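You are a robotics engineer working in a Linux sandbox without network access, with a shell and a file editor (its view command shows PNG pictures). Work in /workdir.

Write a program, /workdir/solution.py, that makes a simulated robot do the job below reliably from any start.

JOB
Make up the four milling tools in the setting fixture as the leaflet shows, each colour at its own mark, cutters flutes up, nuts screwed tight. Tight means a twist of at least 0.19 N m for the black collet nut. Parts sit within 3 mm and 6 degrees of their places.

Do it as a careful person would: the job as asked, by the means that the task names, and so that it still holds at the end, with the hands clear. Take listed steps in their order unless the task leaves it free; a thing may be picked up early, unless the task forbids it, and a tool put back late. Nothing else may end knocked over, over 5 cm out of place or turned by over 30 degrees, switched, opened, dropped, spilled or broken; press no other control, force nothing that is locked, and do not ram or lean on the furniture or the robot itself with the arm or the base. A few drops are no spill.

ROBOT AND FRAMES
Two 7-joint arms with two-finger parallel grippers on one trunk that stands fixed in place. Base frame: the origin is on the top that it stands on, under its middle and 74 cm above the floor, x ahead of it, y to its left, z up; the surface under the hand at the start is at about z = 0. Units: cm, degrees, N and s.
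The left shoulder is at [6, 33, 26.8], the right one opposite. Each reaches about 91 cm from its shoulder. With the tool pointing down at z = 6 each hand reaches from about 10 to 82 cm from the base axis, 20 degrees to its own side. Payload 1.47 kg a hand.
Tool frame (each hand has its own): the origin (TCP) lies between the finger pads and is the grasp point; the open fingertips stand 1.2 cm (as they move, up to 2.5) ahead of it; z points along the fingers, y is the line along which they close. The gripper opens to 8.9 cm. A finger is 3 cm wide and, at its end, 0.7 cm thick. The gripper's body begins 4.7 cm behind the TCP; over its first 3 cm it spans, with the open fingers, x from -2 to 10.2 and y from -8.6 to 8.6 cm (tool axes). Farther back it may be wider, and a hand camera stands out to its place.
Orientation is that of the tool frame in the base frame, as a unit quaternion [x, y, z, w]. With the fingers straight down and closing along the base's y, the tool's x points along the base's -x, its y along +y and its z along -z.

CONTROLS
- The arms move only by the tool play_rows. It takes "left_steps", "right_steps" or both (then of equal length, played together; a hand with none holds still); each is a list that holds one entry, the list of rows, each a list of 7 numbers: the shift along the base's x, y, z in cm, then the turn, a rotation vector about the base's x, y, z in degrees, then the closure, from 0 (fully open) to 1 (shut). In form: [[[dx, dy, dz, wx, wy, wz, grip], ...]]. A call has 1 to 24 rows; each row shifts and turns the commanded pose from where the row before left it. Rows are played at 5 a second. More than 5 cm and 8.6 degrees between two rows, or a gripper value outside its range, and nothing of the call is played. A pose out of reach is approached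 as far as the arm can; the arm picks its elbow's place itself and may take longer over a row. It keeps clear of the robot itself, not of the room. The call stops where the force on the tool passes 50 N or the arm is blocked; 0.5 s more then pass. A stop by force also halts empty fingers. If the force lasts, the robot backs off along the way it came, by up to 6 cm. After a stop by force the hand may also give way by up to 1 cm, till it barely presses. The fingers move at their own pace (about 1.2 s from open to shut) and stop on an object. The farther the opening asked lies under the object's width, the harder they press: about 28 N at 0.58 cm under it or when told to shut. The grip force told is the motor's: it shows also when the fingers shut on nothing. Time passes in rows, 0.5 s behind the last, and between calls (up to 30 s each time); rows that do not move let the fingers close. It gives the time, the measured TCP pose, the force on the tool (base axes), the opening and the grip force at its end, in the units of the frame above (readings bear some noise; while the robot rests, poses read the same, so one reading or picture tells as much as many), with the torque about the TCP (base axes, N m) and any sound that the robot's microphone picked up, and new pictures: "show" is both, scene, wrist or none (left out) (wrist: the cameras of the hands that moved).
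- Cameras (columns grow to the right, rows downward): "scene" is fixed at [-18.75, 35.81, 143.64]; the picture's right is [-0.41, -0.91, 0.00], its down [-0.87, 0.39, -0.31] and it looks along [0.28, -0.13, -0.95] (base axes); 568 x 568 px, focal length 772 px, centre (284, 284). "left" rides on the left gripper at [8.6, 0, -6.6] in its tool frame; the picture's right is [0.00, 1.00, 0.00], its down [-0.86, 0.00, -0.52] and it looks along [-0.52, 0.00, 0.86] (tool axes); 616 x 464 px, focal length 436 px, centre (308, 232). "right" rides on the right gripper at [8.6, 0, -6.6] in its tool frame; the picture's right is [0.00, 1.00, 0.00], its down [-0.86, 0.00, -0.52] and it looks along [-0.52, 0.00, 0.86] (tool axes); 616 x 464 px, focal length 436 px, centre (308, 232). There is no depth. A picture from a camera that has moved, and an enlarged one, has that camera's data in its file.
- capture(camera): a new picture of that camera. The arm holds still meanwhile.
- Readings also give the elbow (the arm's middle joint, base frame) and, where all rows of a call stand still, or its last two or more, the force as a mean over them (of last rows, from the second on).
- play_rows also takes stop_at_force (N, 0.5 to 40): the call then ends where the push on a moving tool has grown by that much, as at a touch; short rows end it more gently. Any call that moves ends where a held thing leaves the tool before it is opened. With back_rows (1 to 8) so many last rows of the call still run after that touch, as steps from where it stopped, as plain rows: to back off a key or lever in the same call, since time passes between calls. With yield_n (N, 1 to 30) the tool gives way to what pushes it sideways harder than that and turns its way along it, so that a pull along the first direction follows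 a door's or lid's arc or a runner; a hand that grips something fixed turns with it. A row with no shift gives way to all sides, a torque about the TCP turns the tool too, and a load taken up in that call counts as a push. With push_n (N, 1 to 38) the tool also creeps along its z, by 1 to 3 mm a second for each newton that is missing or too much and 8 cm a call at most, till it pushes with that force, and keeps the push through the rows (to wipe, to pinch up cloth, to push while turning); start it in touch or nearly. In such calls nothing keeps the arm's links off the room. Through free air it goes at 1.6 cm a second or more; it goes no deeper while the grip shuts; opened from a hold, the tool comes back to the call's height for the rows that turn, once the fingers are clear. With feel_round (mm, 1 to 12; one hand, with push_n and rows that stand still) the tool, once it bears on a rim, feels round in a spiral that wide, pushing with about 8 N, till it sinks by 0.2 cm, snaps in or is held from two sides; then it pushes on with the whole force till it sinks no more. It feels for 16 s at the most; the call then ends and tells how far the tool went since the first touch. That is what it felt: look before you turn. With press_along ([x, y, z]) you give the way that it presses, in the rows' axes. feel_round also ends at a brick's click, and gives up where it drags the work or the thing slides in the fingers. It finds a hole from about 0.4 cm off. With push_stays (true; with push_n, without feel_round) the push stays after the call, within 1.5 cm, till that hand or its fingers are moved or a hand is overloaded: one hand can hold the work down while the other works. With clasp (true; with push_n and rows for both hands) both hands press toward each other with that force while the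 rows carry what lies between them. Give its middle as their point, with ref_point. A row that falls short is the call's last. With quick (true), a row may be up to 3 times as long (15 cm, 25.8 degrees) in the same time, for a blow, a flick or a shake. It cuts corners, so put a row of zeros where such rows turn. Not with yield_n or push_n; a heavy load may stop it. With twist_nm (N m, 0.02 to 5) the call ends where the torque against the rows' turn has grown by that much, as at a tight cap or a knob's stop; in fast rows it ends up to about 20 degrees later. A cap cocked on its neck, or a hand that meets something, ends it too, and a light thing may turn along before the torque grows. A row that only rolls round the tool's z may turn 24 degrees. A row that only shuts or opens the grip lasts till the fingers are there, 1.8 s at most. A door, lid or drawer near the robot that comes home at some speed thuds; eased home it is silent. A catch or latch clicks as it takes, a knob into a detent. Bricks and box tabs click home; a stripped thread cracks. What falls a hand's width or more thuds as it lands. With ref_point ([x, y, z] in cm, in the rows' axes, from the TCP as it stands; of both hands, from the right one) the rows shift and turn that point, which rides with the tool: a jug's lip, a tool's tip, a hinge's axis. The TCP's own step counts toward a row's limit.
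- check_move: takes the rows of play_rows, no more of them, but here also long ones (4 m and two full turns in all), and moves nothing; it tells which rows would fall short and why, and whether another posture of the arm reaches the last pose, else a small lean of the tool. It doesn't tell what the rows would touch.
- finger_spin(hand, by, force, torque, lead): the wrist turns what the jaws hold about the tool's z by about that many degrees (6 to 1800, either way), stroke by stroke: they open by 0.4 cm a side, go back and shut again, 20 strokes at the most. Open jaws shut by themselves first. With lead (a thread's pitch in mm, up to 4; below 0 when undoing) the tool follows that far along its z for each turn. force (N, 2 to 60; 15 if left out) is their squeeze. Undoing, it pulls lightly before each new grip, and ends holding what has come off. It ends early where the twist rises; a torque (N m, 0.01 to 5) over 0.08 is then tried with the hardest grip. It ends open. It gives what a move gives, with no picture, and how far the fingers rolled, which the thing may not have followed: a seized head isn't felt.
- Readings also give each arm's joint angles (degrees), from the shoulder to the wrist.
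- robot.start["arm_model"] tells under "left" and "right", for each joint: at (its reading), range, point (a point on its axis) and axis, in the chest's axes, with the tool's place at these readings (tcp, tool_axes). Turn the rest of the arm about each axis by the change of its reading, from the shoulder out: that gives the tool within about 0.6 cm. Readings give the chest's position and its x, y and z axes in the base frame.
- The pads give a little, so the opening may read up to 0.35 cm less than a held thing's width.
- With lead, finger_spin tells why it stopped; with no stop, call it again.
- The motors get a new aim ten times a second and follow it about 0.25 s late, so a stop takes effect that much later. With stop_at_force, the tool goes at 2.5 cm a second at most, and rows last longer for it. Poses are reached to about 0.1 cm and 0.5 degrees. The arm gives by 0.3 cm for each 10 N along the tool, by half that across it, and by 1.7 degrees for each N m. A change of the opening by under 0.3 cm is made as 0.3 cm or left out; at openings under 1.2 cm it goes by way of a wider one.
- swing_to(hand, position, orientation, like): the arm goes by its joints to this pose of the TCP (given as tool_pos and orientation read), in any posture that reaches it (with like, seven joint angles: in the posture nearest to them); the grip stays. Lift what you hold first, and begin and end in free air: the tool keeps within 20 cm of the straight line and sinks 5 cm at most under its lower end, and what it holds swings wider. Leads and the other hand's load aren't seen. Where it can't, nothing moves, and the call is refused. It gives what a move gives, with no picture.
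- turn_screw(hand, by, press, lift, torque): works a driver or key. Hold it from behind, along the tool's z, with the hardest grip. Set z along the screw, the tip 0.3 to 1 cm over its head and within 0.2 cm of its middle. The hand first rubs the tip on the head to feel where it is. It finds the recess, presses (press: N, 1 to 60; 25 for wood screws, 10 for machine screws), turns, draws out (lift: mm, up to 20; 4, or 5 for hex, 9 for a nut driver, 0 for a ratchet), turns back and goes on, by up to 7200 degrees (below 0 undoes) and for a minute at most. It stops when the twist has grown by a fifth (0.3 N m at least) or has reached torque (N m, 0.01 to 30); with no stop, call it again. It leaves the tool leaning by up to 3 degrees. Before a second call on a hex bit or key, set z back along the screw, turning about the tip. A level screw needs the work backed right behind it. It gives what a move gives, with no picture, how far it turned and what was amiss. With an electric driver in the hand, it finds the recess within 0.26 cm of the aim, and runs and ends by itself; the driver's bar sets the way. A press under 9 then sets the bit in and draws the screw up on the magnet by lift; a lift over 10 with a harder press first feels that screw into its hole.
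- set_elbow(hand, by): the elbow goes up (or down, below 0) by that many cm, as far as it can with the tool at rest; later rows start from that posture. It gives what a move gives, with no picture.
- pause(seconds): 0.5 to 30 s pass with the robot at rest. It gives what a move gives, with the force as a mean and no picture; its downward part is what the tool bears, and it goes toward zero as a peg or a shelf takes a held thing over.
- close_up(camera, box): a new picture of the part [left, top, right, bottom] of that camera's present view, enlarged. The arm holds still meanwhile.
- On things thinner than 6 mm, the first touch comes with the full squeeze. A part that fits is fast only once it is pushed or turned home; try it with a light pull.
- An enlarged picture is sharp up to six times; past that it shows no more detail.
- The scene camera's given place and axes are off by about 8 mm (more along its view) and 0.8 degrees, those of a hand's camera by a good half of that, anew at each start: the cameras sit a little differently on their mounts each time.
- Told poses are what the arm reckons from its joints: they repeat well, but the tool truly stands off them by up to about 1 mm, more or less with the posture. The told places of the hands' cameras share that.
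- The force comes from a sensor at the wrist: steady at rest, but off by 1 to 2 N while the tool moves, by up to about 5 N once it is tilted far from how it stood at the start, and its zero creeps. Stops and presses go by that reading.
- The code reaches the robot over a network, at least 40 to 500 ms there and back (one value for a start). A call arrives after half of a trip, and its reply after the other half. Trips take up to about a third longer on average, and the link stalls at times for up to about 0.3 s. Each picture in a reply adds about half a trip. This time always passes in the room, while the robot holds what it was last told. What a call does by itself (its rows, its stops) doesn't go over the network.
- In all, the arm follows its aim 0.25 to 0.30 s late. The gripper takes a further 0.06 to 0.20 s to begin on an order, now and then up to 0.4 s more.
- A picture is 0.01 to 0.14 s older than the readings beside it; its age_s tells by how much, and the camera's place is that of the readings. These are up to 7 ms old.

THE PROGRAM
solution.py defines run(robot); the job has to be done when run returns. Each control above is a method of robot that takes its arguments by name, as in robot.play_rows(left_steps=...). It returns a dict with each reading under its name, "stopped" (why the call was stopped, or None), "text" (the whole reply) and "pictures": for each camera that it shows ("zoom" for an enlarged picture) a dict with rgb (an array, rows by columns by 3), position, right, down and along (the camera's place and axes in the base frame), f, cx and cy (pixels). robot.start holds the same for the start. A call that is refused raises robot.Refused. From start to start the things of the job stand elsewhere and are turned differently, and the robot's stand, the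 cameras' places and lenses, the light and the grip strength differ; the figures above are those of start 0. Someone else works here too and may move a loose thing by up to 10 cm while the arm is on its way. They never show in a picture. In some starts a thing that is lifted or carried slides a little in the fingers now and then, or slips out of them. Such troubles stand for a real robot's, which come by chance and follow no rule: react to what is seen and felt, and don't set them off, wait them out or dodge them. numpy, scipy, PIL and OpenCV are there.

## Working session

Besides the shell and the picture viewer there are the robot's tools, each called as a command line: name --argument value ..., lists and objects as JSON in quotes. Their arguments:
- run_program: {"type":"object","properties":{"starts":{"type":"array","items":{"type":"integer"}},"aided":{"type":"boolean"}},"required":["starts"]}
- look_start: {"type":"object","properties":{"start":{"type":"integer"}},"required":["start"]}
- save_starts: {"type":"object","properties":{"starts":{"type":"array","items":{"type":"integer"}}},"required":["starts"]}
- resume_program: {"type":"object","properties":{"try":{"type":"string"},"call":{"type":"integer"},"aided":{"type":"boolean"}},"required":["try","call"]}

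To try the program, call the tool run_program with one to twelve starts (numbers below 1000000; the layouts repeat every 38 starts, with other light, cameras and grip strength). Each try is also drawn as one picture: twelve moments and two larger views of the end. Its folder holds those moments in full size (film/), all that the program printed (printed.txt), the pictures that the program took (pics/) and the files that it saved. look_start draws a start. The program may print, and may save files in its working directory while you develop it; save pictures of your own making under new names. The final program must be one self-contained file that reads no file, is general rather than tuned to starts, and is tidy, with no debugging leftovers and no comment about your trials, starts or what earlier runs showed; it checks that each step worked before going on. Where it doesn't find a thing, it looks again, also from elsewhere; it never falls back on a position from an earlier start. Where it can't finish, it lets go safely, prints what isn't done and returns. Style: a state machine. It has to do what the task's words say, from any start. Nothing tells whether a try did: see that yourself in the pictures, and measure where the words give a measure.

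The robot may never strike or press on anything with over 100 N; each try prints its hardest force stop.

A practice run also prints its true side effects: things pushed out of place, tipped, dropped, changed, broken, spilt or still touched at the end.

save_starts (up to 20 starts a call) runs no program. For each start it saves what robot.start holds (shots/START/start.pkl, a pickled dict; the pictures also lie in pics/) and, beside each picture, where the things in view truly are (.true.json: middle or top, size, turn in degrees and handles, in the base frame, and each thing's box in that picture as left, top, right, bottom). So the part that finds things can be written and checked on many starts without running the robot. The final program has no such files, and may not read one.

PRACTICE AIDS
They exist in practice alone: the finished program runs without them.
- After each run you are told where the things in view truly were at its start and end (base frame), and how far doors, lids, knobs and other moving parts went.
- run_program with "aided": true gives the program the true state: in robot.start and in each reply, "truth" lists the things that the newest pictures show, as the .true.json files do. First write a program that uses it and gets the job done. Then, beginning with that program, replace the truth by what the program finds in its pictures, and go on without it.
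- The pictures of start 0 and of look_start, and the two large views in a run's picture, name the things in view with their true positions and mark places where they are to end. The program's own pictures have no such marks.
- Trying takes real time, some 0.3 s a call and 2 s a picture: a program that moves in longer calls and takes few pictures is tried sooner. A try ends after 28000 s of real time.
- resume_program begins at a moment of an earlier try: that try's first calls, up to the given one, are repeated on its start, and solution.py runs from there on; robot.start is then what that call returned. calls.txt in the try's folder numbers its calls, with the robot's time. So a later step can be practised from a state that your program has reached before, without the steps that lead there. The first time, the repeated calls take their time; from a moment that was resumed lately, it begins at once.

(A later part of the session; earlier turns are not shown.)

```bash
cd /workdir && cat src/10_head* src/20_parts* src/30_vision*
```

```text
"""Makes up four milling tools in the setting fixture, in the leaflet's order:
holders, collets, cutters, nuts.

Every part is a body of revolution that is found by fitting its outline to the
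pictures of the hand cameras; those are first calibrated on the fixture.
Units are cm, degrees, N and N m; poses are in the base frame unless noted.
"""
from contextlib import suppress
from copy import copy
from dataclasses import dataclass, replace
from enum import Enum, auto
from functools import cached_property
from itertools import combinations, product

import cv2
import numpy as np
from scipy.optimize import least_squares
from scipy.spatial.transform import Rotation

UP = np.array([0.0, 0.0, 1.0])


class Trouble(Exception):
    """A step did not work as it should."""


class PartLost(Trouble):
    """The part is not where it was believed to be."""


# ---------------------------------------------------------------- geometry

def wrap(angle, period=360.0):
    return (angle + period / 2) % period - period / 2


def unit(v):
    return v / np.maximum(np.linalg.norm(v, axis=-1, keepdims=True), 1e-9)


def heading(v):
    return np.degrees(np.arctan2(v[1], v[0]))


def direction(angle):
    a = np.radians(angle)
    return np.stack([np.cos(a), np.sin(a), np.zeros_like(a)], axis=-1)


def angle_between(a, b):
    return np.degrees(np.arctan2(np.linalg.norm(np.cross(a, b)), a @ b))


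def flat_distance(a, b):
    return np.hypot(a[0] - b[0], a[1] - b[1])


def turn(vector):
    """The matrix of a rotation vector."""
    return cv2.Rodrigues(np.radians(np.asarray(vector, float)))[0]


def turn_vector(matrix):
    return Rotation.from_matrix(matrix).as_rotvec(degrees=True)


def turn_onto(a, b):
    """The least rotation that takes direction a to direction b."""
    return turn(unit(np.cross(a, b)) * angle_between(a, b))


def tool_axes(yaw, pitch=0.0):
    """Fingers down with the camera's side toward yaw; pitch swings the fingertips to that side."""
    return turn([0, 0, yaw]) @ np.diag([1.0, -1.0, -1.0]) @ turn([0, pitch, 0])


def yaw_and_pitch(axes):
    yaw = heading(axes[:, 1]) + 90
    fingers = tool_axes(yaw).T @ axes[:, 2]
    return wrap(yaw), np.degrees(np.arctan2(fingers[0], fingers[2]))


def box_points(xs, ys, zs, spacing=np.inf):
    """A grid of points that fills a box; by default only its corners."""
    ticks = [np.linspace(a, b, 2 + int(abs(b - a) / spacing)) for a, b in (xs, ys, zs)]
    return np.array(list(product(*ticks)))


@dataclass(frozen=True, eq=False)
class Pose:
    """The place and the axes of a tool frame."""
    position: np.ndarray
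    axes: np.ndarray

    def raised(self, by):
        return Pose(self.position + by * UP, self.axes)

    def no_lower_than(self, z):
        return self.raised(max(z - self.position[2], 0))

    def moved(self, shift=0.0, rotation=np.eye(3), pivot=np.zeros(3)):
        return Pose(rotation @ (self.position - pivot) + pivot + shift, rotation @ self.axes)

    def to_base(self, part):
        return part.moved(self.position, self.axes)

    def to_tool(self, part):
        return part.moved(-self.position, self.axes.T, self.position)


# ---------------------------------------------------------------- the hand

FULL_OPENING = 8.9
CAMERA_PLACE = np.array([8.63, 0.0, -6.63])
CAMERA_AXES = turn([0, -31.15, 0]) @ turn([0, 0, 90])
WRIST_BACK, WRIST_ASIDE = 24.7, 7.6
WRIST_NEAREST, WRIST_FARTHEST = 15.5, 63.3


def fingertip_lead(opening):
    """How far the fingertips stand ahead of the TCP."""
    return np.interp(opening, [0, 2.5, 4.2, 6.0, 7.5, FULL_OPENING], [2.5, 2.5, 2.4, 2.15, 1.75, 1.2])


def finger_boxes(opening):
    """Pad, finger and links of both fingers as (x, y, z) ranges in the tool frame."""
    half, tip = opening / 2, fingertip_lead(opening)
    return [((-1.5, 1.5), (side * half, side * (half + thick)), (top, tip - short))
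            for side in (-1, 1) for thick, short, top in ((0.7, 0.0, -3.0), (1.4, 1.2, -3.0), (2.8, 3.6, -4.7))]


def hand_boxes(opening):
    """The fingers' boxes, and then those of gripper body, camera and wrist."""
    knuckle = min(8.6, opening / 2 + 5.2)
    return finger_boxes(opening) + [
        ((-2, 2), (-knuckle, knuckle), (-7.7, -4.7)), ((2, 6), (-2.3, 2.3), (-7.7, -4.7)),
        ((6, 10.2), (-2.3, 2.3), (-7.7, -4.7)), ((7, 11.8), (-2.3, 2.3), (-12, -7.7)),
        ((-3.8, 3.8), (-5.2, 5.2), (-14, -7.7)), ((-4, 4), (-4, 4), (-21, -14)), ((-5, 5), (-5, 5), (-29, -21))]


def clearances(pose, boxes, obstacles):
    """How far each box of the hand stays from the bench and from the obstacles, each a post up to its point."""
    boxes = np.array(boxes, float)
    centres, halves = pose.position + boxes.mean(axis=2) @ pose.axes.T, np.ptp(boxes, axis=2) / 2
    gaps = centres[:, 2] - halves @ abs(pose.axes[2])
    low, high = centres.min(axis=0) - 10, centres.max(axis=0) + [10, 10, np.inf]
    near = obstacles[((obstacles > low) & (obstacles < high)).all(axis=1)]
    offsets = np.minimum(near - centres[:, None], [np.inf, np.inf, 0.0])
    outside = np.maximum(abs(offsets @ pose.axes) - halves[:, None], 0)
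    return np.minimum(gaps, np.sqrt((outside ** 2).sum(axis=2).min(axis=1, initial=100.0)))


# ---------------------------------------------------------------- the parts

COLOURS = ("red", "yellow", "green", "blue")
KINDS = ("holder", "collet", "cutter", "nut")
SHANK = {"red": 0.6, "yellow": 0.8, "green": 1.0, "blue": 1.2}
SLOT_WIDTH = 1.55
NOTCH_EDGE = ((8.6, 2.0), (8.6, 2.15), (8.6, 2.3), (8.6, 2.42), (7.7, 2.25), (7.64, 2.31), (7.58, 2.37), (7.52, 2.43))


@dataclass(frozen=True)
class Shape:
    """A body of revolution. Heights count from its foot."""
    profile: tuple      # (height, radius) from the foot to the top
    painted: tuple      # the heights between which it bears its colour
    bore: float         # radius of the opening in its top
    width: float        # where it is gripped
    grip: float         # height of the TCP when it is gripped from above
    stored: float       # z of the foot in its stand or block
    rack: float         # z of the top of that stand or block
    seated: float       # z of the foot in the finished tool
    entry: float        # z of the top of what it goes into or over

    @property
    def length(self):
        return self.profile[-1][0]

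    @property
    def radius(self):
        return max(r for _, r in self.profile)

    def radius_at(self, height):
        heights, radii = np.array(self.profile).T
        return np.interp(height, heights + np.arange(len(heights)) * 1e-5, radii, left=0, right=0)


def shape_of(kind, colour):
    if kind == "holder":
        profile = ((0, 0.4), (0.25, 0.62), (0.75, 0.62), (1.0, 0.45), (1.8, 0.45), (1.8, 0.8), (2.15, 0.8),
                   (2.15, 0.9), (7.0, 1.58), (7.0, 2.5), (7.45, 2.5), (7.8, 2.15), (8.15, 2.5), (8.6, 2.5),
                   (8.6, 1.8), (10.3, 1.8), (10.4, 1.6), (11.85, 1.6), (12.0, 1.5))
        return Shape(profile, (8.6, 10.4), 1.35, 3.6, 11.4, 0.8, 7.8, 0.8, 9.0)
    if kind == "collet":
        profile = ((0, 0.8), (0.13, 0.99), (2.3, 1.24), (3.25, 1.24), (3.4, 1.1))
        return Shape(profile, (2.3, 3.4), SHANK[colour] / 2 + 0.14, 2.5, 4.6, 0.58, 1.8, 10.65, 12.8)
    if kind == "cutter":
        radius = SHANK[colour] / 2
        profile = ((0, radius - 0.12), (0.11, radius), (4.0, radius), (5.3, radius), (8.0, radius))
        return Shape(profile, (4.0, 5.3), 0.0, SHANK[colour], 8.0, 0.8, 2.8, 10.6, 14.0)
    profile = ((0, 2.0), (0.06, 2.1), (2.25, 2.1), (2.6, 1.82))
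    return Shape(profile, (0, 2.6), 0.95, 4.2, 3.2, 0.0, 0.0, 11.7, 18.6)


@dataclass(frozen=True, eq=False)
class Part:
    """A part at a pose. slot points along the drive slots of a holder."""
    kind: str
    colour: str
    foot: np.ndarray
    axis: np.ndarray
    slot: np.ndarray = None

    def __str__(self):
        return f"{self.colour} {self.kind}"

    @cached_property
    def shape(self):
        return shape_of(self.kind, self.colour)

    @property
    def middle(self):
        """The middle of the painted stretch."""
        return self.at(np.mean(self.shape.painted))

    @property
    def tilt(self):
        return angle_between(self.axis, UP)

    def at(self, height):
        return self.foot + np.multiply.outer(height, self.axis)

    def moved(self, shift=0.0, rotation=np.eye(3), pivot=np.zeros(3)):
        slot = None if self.slot is None else rotation @ self.slot
        return replace(self, foot=rotation @ (self.foot - pivot) + pivot + shift, axis=rotation @ self.axis, slot=slot)

    def across(self, toward):
        """Two axes square to its own, the first on the side of the given point."""
        second = unit(np.cross(self.axis, toward - self.foot + 1e-6))
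        return np.cross(second, self.axis), second

    def rings(self, profile, count):
        first, second = self.across(self.foot + [0.6, 0.7, 0.3])
        spokes = direction(np.arange(count) * 360 / count)[:, :2] @ np.array([first, second])
        return np.array([self.at(height) + radius * spokes for height, radius in profile])

    def surface(self):
        return self.rings(self.shape.profile, 6).reshape(-1, 3)

    def hides(self, points, eye):
        """For each point, whether this part stands between it and the eye."""
        steps = np.geomspace(0.06, 12, 48)
        way = points[:, None] + unit(eye - points)[:, None] * steps[:, None] - self.foot
        height = way @ self.axis
        radius = np.sqrt(np.maximum((way ** 2).sum(-1) - height ** 2, 0))
        inner = np.minimum(self.shape.radius_at(height - 0.01), self.shape.radius_at(height + 0.01))
        return (radius < inner - 0.012).any(axis=1)

    def outline(self, eye):
        """Points and tangents of the rims and flanks that the eye sees."""
        shape = self.shape
        first, second = self.across(eye)
        away, above = (eye - self.foot) @ first, (eye - self.foot) @ self.axis
        points, tangents = [], []
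        for height, radius in shape.profile + ((shape.length, shape.bore),):
            if radius > 0:
                spokes = direction(np.linspace(0, 360, 20 + int(radius * 20), endpoint=False))[:, :2]
                points.append(self.at(height) + radius * spokes @ np.array([first, second]))
                tangents.append(spokes @ np.array([second, -first]))
        for (h0, r0), (h1, r1) in zip(shape.profile, shape.profile[1:]):
            slope = (r1 - r0) / max(h1 - h0, 1e-6)
            cosine = (r0 + slope * (above - h0)) / max(away, 1e-6)
            if h1 - h0 > 0.6 and abs(cosine) < 0.95:
                heights = np.arange(h0 + 0.15, h1 - 0.1, 0.15)
                for side in (-1, 1):
                    spoke = cosine * first + side * np.sqrt(1 - cosine ** 2) * second
                    points.append(self.at(heights) + np.outer(r0 + slope * (heights - h0), spoke))
                    tangents.append(np.tile(self.axis + slope * spoke, (len(heights), 1)))
        points, tangents = np.vstack(points), np.vstack(tangents)
        seen = ~self.hides(points, eye)
        if self.kind == "cutter":
            seen &= abs((points - self.foot) @ self.axis - shape.painted[0]) > 0.001    # that rim of the band is blurred
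        return points[seen], tangents[seen]


def upright(kind, colour, place, z):
    return Part(kind, colour, np.array([place[0], place[1], z], float), UP)


# ---------------------------------------------------------------- pictures

# The middle and the spread of each paint's hue, and its least saturation.
PAINTS = {"red": (-2, 18, 0.38), "yellow": (48, 14, 0.45), "green": (113, 53, 0.17), "blue": (245, 45, 0.18)}


class Camera:
    """What is learnt about a hand camera: its offset on the mount and its colour cast."""

    def __init__(self):
        self.mount = np.zeros(6)
        self.gains = np.ones(3, np.float32)


class View:
    """A picture of a hand camera together with the pose of that hand."""

    def __init__(self, picture, camera, tcp, opening):
        self.rgb, self.camera, self.opening = picture["rgb"], camera, opening
        self.focal, self.centre = picture["f"], np.array([picture["cx"], picture["cy"]])
        told = np.column_stack([picture[key] for key in ("right", "down", "along")])
        self.pose = Pose(tcp, Rotation.from_matrix(told).as_matrix() @ CAMERA_AXES.T)
        self.size = np.array(self.rgb.shape[1::-1])
        self.refresh()

    def refresh(self):
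        """Takes over the camera's present calibration."""
        self.remount(self.camera.mount)
        self._masks = {}

    def remount(self, mount):
        self.eye = self.pose.position + self.pose.axes @ (CAMERA_PLACE + mount[:3])
        self.axes = self.pose.axes @ turn(mount[3:]) @ CAMERA_AXES

    def project(self, points):
        local = (points - self.eye) @ self.axes
        return self.centre + self.focal * local[..., :2] / np.maximum(local[..., 2:], 0.5)

    def project_edge(self, points, tangents):
        """Pixels and normals in the picture."""
        pixels = self.project(points)
        return pixels, unit(self.project(points + 0.01 * tangents) - pixels)[..., ::-1] * [1, -1]

    def ray(self, pixel):
        return self.axes @ np.append((pixel - self.centre) / self.focal, 1.0)

    def on_level(self, pixel, z):
        ray = self.ray(pixel)
        return self.eye + ray * (z - self.eye[2]) / min(ray[2], -0.05)

    def scale_at(self, point):
        """Pixels to the cm."""
        return self.focal / max((point - self.eye) @ self.axes[:, 2], 0.5)

    def blank(self):
        return np.zeros(self.rgb.shape[:2], np.uint8)

    def fill(self, canvas, points, value):
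        """Draws the convex hull of points in space."""
        points = points[(points - self.eye) @ self.axes[:, 2] > 2.0]
        if len(points):
            pixels = np.round((self.project(points) - 0.5) * 16).astype(np.int32)
            cv2.fillConvexPoly(canvas, cv2.convexHull(pixels), value, shift=4)

    def smooth(self):
        return cv2.GaussianBlur(self.rgb.astype(np.float32) * self.camera.gains, (0, 0), 0.8)

    @cached_property
    def grain(self):
        """The edges' normals as cosine and sine of the double angle, fading where there is no edge."""
        dx, dy = (cv2.Sobel(self.smooth(), cv2.CV_32F, *order, scale=1 / 8) for order in ((1, 0), (0, 1)))
        xx, xy, yy = (np.mean(term, axis=2) for term in (dx * dx, dx * dy, dy * dy))
        return np.dstack([xx - yy, 2 * xy]) / (xx + yy + 6.0)[..., None]

    def mask(self, name):
        """Where the picture shows a paint, 'black', 'pale' or 'brown', or is 'free' of the fingers."""
        if not self._masks:
            hue, saturation, value = cv2.split(cv2.cvtColor(self.smooth() / 255, cv2.COLOR_RGB2HSV))
            fingers = self.blank()
            for box in finger_boxes(self.opening):
                self.fill(fingers, self.pose.position + box_points(*box) @ self.pose.axes.T, 1)
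            free = cv2.dilate(fingers, np.ones((7, 7))) == 0
            masks = {colour: (abs(wrap(hue - middle)) < spread) & (saturation > least) & (value * saturation > 0.04)
< truncated lines 374-417 >
... the view should show it and seen is the paint that it does show.
    Where the model's paint ends, only an edge at which the seen paint ends likewise is taken.
    """

    def __init__(self, view, points, tangents, drawn, seen, reach):
        pixels, normals = view.project_edge(points, tangents)
        offsets = np.arange(-reach - 3, reach + 3.01, 0.5)
        lines = pixels[:, None] + offsets[:, None] * normals[:, None]
        colour, paint = sample(view.smooth(), lines), pick(seen, lines)
        slope = np.linalg.norm(colour[:, 7:-5] - colour[:, 5:-7], axis=2)
        side = pick(drawn, pixels + 1.6 * normals) - pick(drawn, pixels - 1.6 * normals)
        rise = (paint[:, 12:] + paint[:, 9:-3] - paint[:, 3:-9] - paint[:, :-12]) / 2
        agrees = (side[:, None] == 0) | (rise * side[:, None] >= 0.5) | (reach <= 3)
        peak = (slope[:, 1:-1] >= slope[:, :-2]) & (slope[:, 1:-1] > slope[:, 2:]) & (slope[:, 1:-1] > 4)
        merit = slope[:, 1:-1] * peak * agrees[:, 1:-1] * np.exp(-(offsets[7:-7] / reach) ** 2)
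        best, each = merit.argmax(axis=1) + 1, np.arange(len(points))
        before, top, after = (slope[each, best + step] for step in (-1, 0, 1))
        found = offsets[6:-6][best] + 0.25 * (before - after) / np.minimum(before - 2 * top + after, -1e-6)
        in_sight = pick(view.mask("free"), pixels) > 0
        used = in_sight & (merit.max(axis=1) > 0) & ((side != 0) | (reach <= 3))
        self.view, self.expected, self.expected_paint = view, in_sight.sum(), (in_sight & (side != 0)).sum()
        self.points, self.normals, self.of_paint = points[used], normals[used], side[used] != 0
        self.pixels = (pixels + found[:, None] * normals)[used]

    def misses(self, points):
        """How many pixels the given places of the model's points lie off their edges."""
        return ((self.view.project(points) - self.pixels) * self.normals).sum(axis=1)


def solve(misses, start, spread, tolerance):
    """Robust least squares in pixels; each unknown is drawn toward 0 by its spread."""
    def residuals(x):
        miss = misses(x)
        return np.concatenate([np.sign(miss) * tolerance * np.sqrt(np.log1p((miss / tolerance) ** 2)), x / spread])
    return least_squares(residuals, start, x_scale=spread, max_nfev=12).x


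def climb(score, start, steps, halvings):
    """Pattern search for the highest score."""
    best, steps = np.array(start, float), np.diag(np.array(steps, float))
    top = score(best)
    for _ in range(halvings):
        for _ in range(12):
            trials = [best + sign * step for step in steps for sign in (-1, 1)]
            scores = [score(trial) for trial in trials]
            if max(scores) <= top:
                break
            best, top = trials[int(np.argmax(scores))], max(scores)
        steps = steps / 2
    return best, top


# ---------------------------------------------------------------- finding parts

def draw_paint(view, part, others=()):
    """The part's paint as the view should show it. The others may stand in front of it."""
    canvas, pieces = view.blank(), []
    for body in (part, *others):
        shape = body.shape
        rings = body.rings(shape.profile + ((shape.length, shape.bore),), 28)
        eye_height = (view.eye - body.foot) @ body.axis
        for i, ((h0, _), (h1, _)) in enumerate(zip(shape.profile, shape.profile[1:])):
            if h1 > h0:
                painted = body is part and shape.painted[0] <= h0 and h1 <= shape.painted[1]
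                pieces.append((np.linalg.norm(body.at(np.clip(eye_height, h0, h1)) - view.eye), rings[i:i + 2], painted))
        if eye_height > shape.length and body.kind == "collet":
            pieces.append((np.linalg.norm(body.at(shape.length) - view.eye) - 0.01, rings[-1], False))
    for _, points, painted in sorted(pieces, key=lambda piece: -piece[0]):
        view.fill(canvas, points, int(painted))
    return canvas


def overlap(view, part, reach, others=()):
    """The best agreement (0 to 1) of drawn and seen paint within reach cm, and the part shifted there.

    The agreement is None where the view does not show enough of that place.
    """
    scale = view.scale_at(part.middle)
    slack = int(min(reach * scale, 220)) + 1
    pixel = view.project(part.middle)
    if scale > 120 or (pixel < -slack).any() or (pixel > view.size + slack).any():
        return None, part
    drawn = draw_paint(view, part, others)
    area = int(drawn.sum())
    if area < 12:
        return None, part
    rim = int(0.35 * scale) + 2
    left, top, width, height = cv2.boundingRect(drawn)

    def cut(image, margin):
        padded = cv2.copyMakeBorder(image, *[margin] * 4, cv2.BORDER_CONSTANT)
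        return padded[top:top + height + 2 * margin, left:left + width + 2 * margin].astype(np.float32)

    template = cut(drawn, rim)
    surround = cv2.dilate(template, cv2.getStructuringElement(cv2.MORPH_ELLIPSE, (2 * rim + 1,) * 2))
    seen, free = cut(view.mask(part.colour), rim + slack), cut(view.mask("free"), rim + slack)
    both, shown, near = (cv2.matchTemplate(image, kernel, cv2.TM_CCORR)
                         for image, kernel in ((seen, template), (free, template), (seen, surround)))
    enough = shown > 0.7 * area
    if not enough.any():
        return None, part
    agreement = enough * both / np.maximum((shown + area) / 2 + near - both, 1)
    row, column = np.unravel_index(agreement.argmax(), agreement.shape)
    place = view.on_level(pixel + [column - slack, row - slack], part.middle[2])
    return float(agreement[row, column]), part.moved(place - part.middle)


def bare_outline(view, part, others, floor):
    """The part's outline, less what the others hide and what lies under z = floor."""
    points, tangents = part.outline(view.eye)
    seen = points[:, 2] > floor - 0.1
    for other in others:
        seen &= ~other.hides(points, view.eye)
    seen[0] = True
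    return points[seen], tangents[seen]


def part_edges(view, part, reach, others, floor):
    return Edges(view, *bare_outline(view, part, others, floor), draw_paint(view, part), view.mask(part.colour), reach)


def likeness(view, part, motions, others=(), floor=-1.0):
    """For each motion of the part, how well edges and paint in the view follow its outline (up to 1)."""
    points, tangents = bare_outline(view, part, others, floor)
    pixels, normals = view.project_edge(points, tangents)
    drawn, seen = draw_paint(view, part), view.mask(part.colour)
    side = pick(drawn, pixels + 1.6 * normals) - pick(drawn, pixels - 1.6 * normals)
    turns = Rotation.from_rotvec(-motions[:, 3:], degrees=True).as_matrix()
    pixels, normals = view.project_edge((points - part.middle) @ turns + part.middle + motions[:, None, :3], tangents @ turns)
    free, grain, (cosine, sine) = pick(view.mask("free"), pixels), sample(view.grain, pixels), normals.transpose(2, 0, 1)
    edge = grain[..., 0] * (cosine ** 2 - sine ** 2) + grain[..., 1] * 2 * sine * cosine
    paint = (pick(seen, pixels + 2.5 * normals) - pick(seen, pixels - 2.5 * normals)) * side
    edge = (edge * free).sum(axis=1) / np.maximum(free.sum(axis=1), len(side) / 2)
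    paint = (paint * free).sum(axis=1) / np.maximum(free @ abs(side), 1 + abs(side).sum() / 2)
    return 0.6 * edge + 0.4 * paint


def best_motion(views, part, motions, **hidden):
    """The likeness and the part after that one of the motions which suits the views best.

    A motion is a shift and a rotation vector about the part's middle.
    """
    scores = np.sqrt(np.mean([np.maximum(likeness(view, part, motions, **hidden), 0) ** 2 for view in views], axis=0))
    best = motions[scores.argmax()]
    return scores.max(), part.moved(best[:3], turn(best[3:]), part.middle)


def level_shifts(reach, spacing=0.1):
    return np.pad(box_points((-reach, reach), (-reach, reach), (0, 0), spacing)[::2], ((0, 0), (0, 3)))


def sightings(views, kind, colour):
    """Points where lines of sight to that paint meet, as (number of views, point), the surest first."""
    rays = [unit(np.reshape([view.ray(pixel) for pixel in seeds(view, kind, colour)], (-1, 3))) for view in views]
    heights, slack, found = np.arange(0.4, 17, 0.15), 0.3 + 0.4 * shape_of(kind, colour).radius, []
    for view, own in zip(views, rays):
        for ray in own:
            points = view.eye + np.outer((heights - view.eye[2]) / min(ray[2], -0.05), ray)
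            support = -abs(heights - 1.2) / 80
            for other, its in zip(views, rays):
                gaps = np.linalg.norm(np.cross((points - other.eye)[:, None], its), axis=2)
                support += np.exp(-(gaps.min(axis=1, initial=99) / slack) ** 2)
            found.append((support.max(), points[support.argmax()]))
    return sorted(found, key=lambda pair: -pair[0])


def find_pose(views, kind, colour, point):
    """The likeness and the pose of a part that lies anyhow, with its paint near the point."""
    shape, scatter = shape_of(kind, colour), np.random.default_rng(0).normal(size=(120, 6))
    scatter[0] = 0
    axes = [turn(tilt * direction(yaw)) @ UP for tilt, count in ((0, 1), (28, 6), (56, 12), (85, 20), (115, 12), (180, 1))
            for yaw in np.arange(count) * 360 / count]
    rivals = [(0.0, Part(kind, colour, point - np.mean(shape.painted) * axis, axis)) for axis in axes]
    shift = 0.1 + 0.15 * shape.width / 2
    for keep, spreads in ((99, [(shift, 0), (0, 8)]), (12, [(shift, 0), (0, 6), (shift / 2, 2)]), (4, [(shift / 2, 4), (0.05, 2)])):
        rivals = rivals[:keep]
        for spread in spreads:
            rivals = [best_motion(views, part, scatter * np.repeat(spread, 3)) for _, part in rivals]
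        rivals.sort(key=lambda pair: -pair[0])
    fitted = [fit_part(views, part, (0.3, 0.3, 0.3, 5, 5, 5))[0] for _, part in rivals]
    return max((best_motion(views, part, scatter[:1]) for part in fitted), key=lambda pair: pair[0])


def fit_part(views, part, spread, basis=np.eye(3), others=(), floor=-1.0, reaches=(3, 2, 1.5)):
    """Lays the part's outline on the edges in the views.

    spread tells how far it may shift along and turn about the axes of basis.
    The others may hide some of it, and what lies under z = floor is not seen.
    Gives the fitted part and the share of its painted outline that lies on edges.
    """
    def motion(x):
        return basis @ x[:3], turn(basis @ x[3:]), part.middle

    def carry(points, x):
        shift, rotation, pivot = motion(x)
        return (points - pivot) @ rotation.T + pivot + shift

    x = np.zeros(6)
    for reach in reaches:
        shift, rotation, pivot = motion(x)
        edges = [part_edges(view, part.moved(*motion(x)), reach, others, floor) for view in views]
        homes = [(e.points - pivot - shift) @ rotation + pivot for e in edges]
        x = solve(lambda x: np.concatenate([e.misses(carry(home, x)) for e, home in zip(edges, homes)]),
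                  x, np.array(spread, float), reach / 3)
    hits = sum((abs(e.misses(carry(home, x)))[e.of_paint] < 1.5).sum() for e, home in zip(edges, homes))
    return part.moved(*motion(x)), hits / max(sum(e.expected_paint for e in edges), 10)


def evidence(views, part, reach=0.5):
    """How strongly the views together speak for the part, and its mean place in those that show it."""
    results = [(agreement, moved) for agreement, moved in (overlap(view, part, reach) for view in views)
               if agreement is not None]
    good = [moved.foot for agreement, moved in results if agreement > 0.3]
    if good:
        part = part.moved(np.median(good, axis=0) - part.foot)
    return sum(max(agreement - 0.25, -0.08) for agreement, _ in results), part


def seeds(view, kind, colour):
    """Pixels at which the view might show such a part."""
    if kind != "nut":
        return [centre for centre, area in view.blobs(colour) if area < 25000]
    depth = cv2.distanceTransform(cv2.morphologyEx(view.mask("black"), cv2.MORPH_CLOSE, np.ones((9, 9))), cv2.DIST_L2, 5)
    peaks = ((depth == cv2.dilate(depth, np.ones((25, 25)))) & (depth > 5)).astype(np.uint8)
    centres = cv2.connectedComponentsWithStats(peaks)[3][1:] + 0.5
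    return [centre for centre in centres
            if 0.6 < pick(depth, centre) / view.scale_at(view.on_level(centre, 1.5)) < 3.2]


def find_stored(views, kind, colour, allowed):
    """Upright parts of that kind and colour at their storage height, as (evidence, part), the surest first."""
    shape, guesses, found = shape_of(kind, colour), [], []
    for view in views:
        for pixel in seeds(view, kind, colour):
            place = view.on_level(pixel, shape.stored + np.mean(shape.painted))
            if allowed(place):
                agreement, guess = overlap(view, upright(kind, colour, place, shape.stored), shape.radius)
                if agreement is not None and agreement > (0.6 if kind == "nut" else 0.3):
                    guesses.append((agreement, guess))
    for _, guess in distinct(guesses, 0.5)[:14]:
        found.append(evidence(views, guess))
    return distinct(found, 3.0)


def distinct(scored, apart):
    """Of (score, part) pairs that stand close together, only the best."""
    kept = []
    for score, part in sorted(scored, key=lambda pair: -pair[0]):
        if all(flat_distance(part.middle, other.middle) > apart for _, other in kept):
            kept.append((score, part))
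    return kept


def find_slot(views, holder):
    """The holder with the direction of its drive slots, from the edges of the notches in its flange."""
    basis = np.array(holder.across(views[-1].eye))
    along, aside = (direction(np.arange(360.0) + start)[:, None, :2] @ basis for start in (0, 90))
    heights, radii = np.array(NOTCH_EDGE).T
    total, count = np.zeros((2, 360)), np.zeros((2, 360))
    for view in views:
        image, scale = view.smooth(), view.scale_at(holder.middle)
        for i, side in enumerate((-aside, aside)):
            wall = holder.at(heights) + along * np.sqrt(radii ** 2 - SLOT_WIDTH ** 2 / 4)[:, None] + side * SLOT_WIDTH / 2
            hidden = holder.hides(wall.reshape(-1, 3) + 0.03 * holder.axis, view.eye).reshape(360, -1)
            weight = scale * ~hidden * view.read("free", wall)
            notch, flange = (sample(image, view.project(wall + way * side * (0.03 + 1.2 / scale))) for way in (-1, 1))
            step = (flange - notch) / (flange + notch + 20)
            contrast = np.clip(step[..., 2], -0.25, 0.25) + np.minimum(np.linalg.norm(step, axis=2) / 1.7, 0.25)
            total[i] += (contrast * weight).sum(axis=1)
            count[i] += weight.sum(axis=1)
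    total, count = total[:, :180] + total[:, 180:], count[:, :180] + count[:, 180:]
    walls = total / np.maximum(count, 0.5 * count.max() + 1e-6)
    walls = sum(np.roll(walls, shift, axis=1) * (3 - abs(shift)) for shift in range(-2, 3))
    return replace(holder, slot=along[(walls.min(axis=0) + walls.mean(axis=0)).argmax(), 0])
```

```bash
cd /workdir && cat src/40_bench* src/50_stock*
```

```text
# ---------------------------------------------------------------- fixture and leaflet

PLATE_TOP, STATION_PITCH, HOLE_RADIUS = 7.8, 9.0, 1.64
PLATE = ((-5.0, 4.0), (-18.5, 18.5))
MARK = ((-4.78, -3.02), (-2.98, 2.98))
SHEET_WIDTH, SHEET_RUN, SHEET_HEIGHT, LEAFLET_DEPTH = 42.0, 18.4, 26.3, 19.3


@dataclass(frozen=True, eq=False)
class Frame:
    """A place and a heading on the bench."""
    origin: np.ndarray
    yaw: float

    def to_base(self, points):
        return np.asarray(points, float) @ turn([0, 0, self.yaw]).T + self.origin

    def to_local(self, points):
        return (np.asarray(points, float) - self.origin) @ turn([0, 0, self.yaw])

    def changed(self, x):
        return replace(self, origin=self.origin + x[:3], yaw=self.yaw + x[3])


def rectangle(xs, ys, z):
    """Points and tangents along the sides of a level rectangle."""
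    sides = [([x, y, z], [0, 1, 0]) for x in xs for y in np.arange(ys[0] + 0.3, ys[1] - 0.2, 0.6)]
    sides += [([x, y, z], [1, 0, 0]) for y in ys for x in np.arange(xs[0] + 0.25, xs[1] - 0.2, 0.3)]
    return np.array(sides, float).transpose(1, 0, 2)


class Fixture(Frame):
    """Its origin is amid the four holes on the plate; y runs from blue to red, x away from the marks."""

    @staticmethod
    def offset(colour):
        return np.array([0.0, (1.5 - COLOURS.index(colour)) * STATION_PITCH, 0.0])

    @classmethod
    def mark_offset(cls, colour):
        return cls.offset(colour) + [np.mean(MARK[0]), 0, 0]

    def hole(self, colour):
        return self.to_base(self.offset(colour))

    def edges(self, view, reach, parts=()):
        """The edges of plate, holes and marks in a view, where no part hides them."""
        spokes = direction(np.concatenate([np.arange(-48, 49, 6.0), np.arange(132, 229, 6.0)]))
        rims = [np.array([self.offset(c) + HOLE_RADIUS * spokes, np.cross(UP, spokes)]) for c in COLOURS]
        groups = {"pale": np.concatenate([rectangle(*PLATE, 0.0), *rims], axis=1)}
        for colour in COLOURS:
            groups[colour] = rectangle(*MARK, 0.04)
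            groups[colour][0] += self.offset(colour)
        found = []
        for name, (points, tangents) in groups.items():
            points, drawn = self.to_base(points), view.blank()
            if name in COLOURS:
                view.fill(drawn, points, 1)
            seen = view.read("free", points) > 0
            for part in parts:
                seen &= ~part.hides(points, view.eye)
            if seen.any():
                tangents = tangents[seen] @ turn([0, 0, self.yaw]).T
                found.append(Edges(view, points[seen], tangents, drawn, view.mask(name), reach))
        return found


def find_marks(view):
    """The fixture and the pixels of its marks, if the view shows two or more of them whole."""
    marks = []
    for colour in COLOURS:
        mask = cv2.morphologyEx(view.mask(colour), cv2.MORPH_CLOSE, np.ones((7, 7)))
        for contour in cv2.findContours(mask, cv2.RETR_EXTERNAL, cv2.CHAIN_APPROX_SIMPLE)[0]:
            if cv2.contourArea(contour) > 100:
                flat = np.array([view.on_level(p + 0.5, PLATE_TOP)[:2] for p in cv2.convexHull(contour)[:, 0]])
                centre, sides, _ = cv2.minAreaRect(flat.astype(np.float32))
                if abs(max(sides) - 5.9) < 0.55 and abs(min(sides) - 1.7) < 0.45:
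                    marks.append((colour, np.append(centre, PLATE_TOP)))
    best = None, {}
    for (colour_a, a), (colour_b, b) in combinations(marks, 2):
        if colour_a != colour_b:
            yaw = heading(a - b) - 90
            fixture = Fixture(a - turn([0, 0, yaw]) @ Fixture.mark_offset(colour_a), yaw)
            fitting = {colour: view.project(place) for colour, place in marks
                       if flat_distance(place, fixture.to_base(Fixture.mark_offset(colour))) < 1.3}
            if len(fitting) > max(len(best[1]), 1):
                best = fixture, fitting
    return best


def calibrate(camera, views, fixture):
    """Fits the camera's mount and the fixture's pose to views of the empty fixture.

    Gives the fixture as this arm reckons it, and the share of its edges that fit.
    """
    spread = np.array([0.6, 0.6, 0.6, 0.7, 0.7, 0.7, 3.0, 3.0, 0.001, 5.0])
    fixture = replace(fixture, origin=np.append(fixture.origin[:2], PLATE_TOP))

    def placed(x):
        for view in views:
            view.remount(x[:6])
        return fixture.changed(x[6:])

    def mark_misses(x):
        guess = placed(x)
        return np.ravel([view.project(guess.to_base(Fixture.mark_offset(colour))) - pixel
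                         for view, colour, pixel in marks])

    def edge_misses(x):
        guess = placed(x)
        return np.concatenate([e.misses(guess.to_base(local)) for e, local in edges])

    marks = [(view, colour, pixel) for view in views for colour, pixel in find_marks(view)[1].items()]
    x = solve(mark_misses, np.zeros(10), spread, 12.0)
    for reach in (10, 6, 3, 3, 2, 1.5):
        guess = placed(x)
        edges = [(e, guess.to_local(e.points)) for view in views for e in guess.edges(view, reach)]
        x = solve(edge_misses, x, spread, reach / 3)
    share = (abs(edge_misses(x)) < 1.0).sum() / max(sum(e.expected for e, _ in edges), 200)
    camera.mount, fixture = x[:6], placed(x)
    camera.gains = plate_balance(views, fixture)
    for view in views:
        view.refresh()
    return fixture, share


def plate_balance(views, fixture):
    """The colour gains that make the bare plate grey."""
    spots = fixture.to_base(box_points((2.2, 3.3), (-17, 17), (0, 0), 1.0))
    colours = np.vstack([sample(view.rgb, view.project(spots)[None])[0][view.read("free", spots) > 0] for view in views])
    colours = colours[(colours.max(axis=1) < 235) & (colours.min(axis=1) > 40)].astype(np.float32)
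    if len(colours) < 20:
        return np.ones(3, np.float32)
    return np.clip(np.median(colours.mean(axis=1, keepdims=True) / colours, axis=0), 0.85, 1.15)


def find_leaflet(views, fixture):
    """The leaflet, which faces the fixture from behind: origin amid its front edge, x toward its back."""
    slope = unit(np.array([SHEET_RUN, 0, SHEET_HEIGHT]))
    half, length = SHEET_WIDTH / 2, np.hypot(SHEET_RUN, SHEET_HEIGHT)
    border = [(np.array([0, y, 0]), slope) for y in np.linspace(2 - half, half - 2, 16)]
    border += [(slope * up + [0, side * half, 0], np.array([0, -side, 0]))
               for side in (-1, 1) for up in np.linspace(2, length - 2, 9)]
    border, inward = np.array(border).transpose(1, 0, 2)

    def contrast(origins, yaw, gap):
        total = 0.0
        inner, outer = (origins[:, None] + Frame(np.zeros(3), yaw).to_base(border + way * gap * inward) for way in (1, -1))
        for view in views:
            total += (view.read("pale", inner) * (view.read("free", outer) - view.read("pale", outer))
                      - 0.5 * view.read("brown", inner)).sum(axis=1)
        return total / len(border)

    places = fixture.to_base([(x, y, -PLATE_TOP) for x in np.arange(3, 36, 1.5) for y in np.arange(-24, 25, 2.0)])
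    scores = {yaw: contrast(places, yaw, 1.6) for yaw in fixture.yaw + np.arange(-24, 25, 4.0)}
    yaw = max(scores, key=lambda key: scores[key].max())
    x = np.append(places[scores[yaw].argmax()][:2], yaw)
    for gap in (1.0, 0.4):
        x, score = climb(lambda x: contrast(np.array([[x[0], x[1], 0]]), x[2], gap)[0], x, (gap, gap, 2 * gap), 2)
    return Frame(np.array([x[0], x[1], 0.0]), x[2]), score


# ---------------------------------------------------------------- what stands on the bench

ARM_BASES = np.array([[6.0, 33.0, 0.0], [6.0, -33.0, 0.0]])
POLE = np.zeros(3)
SURE = {"holder": 0.35, "collet": 0.35, "cutter": 0.15, "nut": 0.45}


def circle(centre, radius, z):
    count = int(4 * radius) + 6
    return np.array([centre[0], centre[1], z]) + radius * direction(np.arange(count) * 360 / count)


def cloud(part):
    """Points all over the part's surface."""
    shape = part.shape
    heights = np.append(np.arange(0.5, shape.length, 1.5), shape.length - 0.3)
    return part.rings([*shape.profile[-1:], *zip(heights, shape.radius_at(heights))], 10).reshape(-1, 3)


class Bench:
    """What is believed to stand where."""

    def __init__(self):
        self.fixture = self.leaflet = None
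        self.loose = []                             # parts that wait for their turn
        self.fitted = {}                            # (kind, station's colour) -> part
        self.racks = {kind: [] for kind in KINDS}   # patches of the stand and the blocks

    def furniture(self, berth=0.0):
        """Clouds of points for the feet of the robot, the fixture and the leaflet."""
        clouds = [circle(base, 6.5, 2.0) for base in ARM_BASES] + [circle(POLE, 5.2, 4.0)]
        if self.fixture:
            clouds.append(self.fixture.to_base(box_points(*PLATE, (0, 0), 1.8)[::2]))
        if self.leaflet:
            half = SHEET_WIDTH / 2 + berth
            sheet = box_points((-berth, LEAFLET_DEPTH + berth), (-half, half), (0, 0), 1.8)[::2]
            sheet[:, 2] = np.minimum((sheet[:, 0] + berth) / SHEET_RUN, 1) * SHEET_HEIGHT
            clouds.append(self.leaflet.to_base(sheet))
        return clouds

    def obstacles(self, but=(), berth=0.0):
        parts = [cloud(part) for part in (*self.loose, *self.fitted.values()) if part not in but]
        return np.vstack(self.furniture(berth) + parts + sum(self.racks.values(), []))

    def stack(self, colour):
        return [self.fitted[kind, colour] for kind in KINDS if (kind, colour) in self.fitted]

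    def open_ground(self, place):
        """Whether a loose part could stand there."""
        if not (-12 < place[0] < 80 and abs(place[1]) < 88) or flat_distance(place, POLE) < 6.5:
            return False
        x, y, _ = self.leaflet.to_local(place)
        under_leaflet = 1 < x < SHEET_RUN and abs(y) < SHEET_WIDTH / 2 - 1
        return not under_leaflet and all(flat_distance(place, base) > 7 for base in ARM_BASES)

    def unexplained(self, views, kind):
        """The views without what is known not to be a loose part of that kind."""
        bodies = self.furniture() + [cloud(part) for part in self.fitted.values()]
        bodies += [cloud(part) for part in self.loose if part.kind != kind]
        return [view.without(bodies) for view in views]

    def take_stock(self, views, kind):
        """Finds the parts of a kind that stand ready, and forgets those that the views show to be gone."""
        views = self.unexplained(views, kind)
        wanted = [colour for colour in COLOURS if (kind, colour) not in self.fitted]
        for colour, count in [("black", len(wanted))] if kind == "nut" else [(colour, 1) for colour in wanted]:
            known = [part for part in self.loose if (part.kind, part.colour) == (kind, colour)]
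            scored = [pair for pair in find_stored(views, kind, colour, self.open_ground) if pair[0] > SURE[kind]]
            scored += [(SURE[kind], part) for part in known if evidence(views, part)[0] >= 0]
            self.loose = [part for part in self.loose if part not in known]
            self.loose += [part for _, part in distinct(scored, 3.0)[:count]]
        if kind == "holder":
            self.loose = [find_slot(views, part) if part.kind == kind and part.slot is None else part
                          for part in self.loose]
        self.mark_racks(kind)

    def mark_racks(self, kind):
        radii = {"holder": (3.2, 5.4), "collet": (2.0, 3.3), "cutter": (1.6, 3.3), "nut": ()}[kind]
        self.racks[kind] = [circle(part.foot, radius, part.shape.rack)
                            for part in self.loose if part.kind == kind for radius in radii]

    def update(self, old, new):
        self.loose = [new if part is old else part for part in self.loose]
        return new
```

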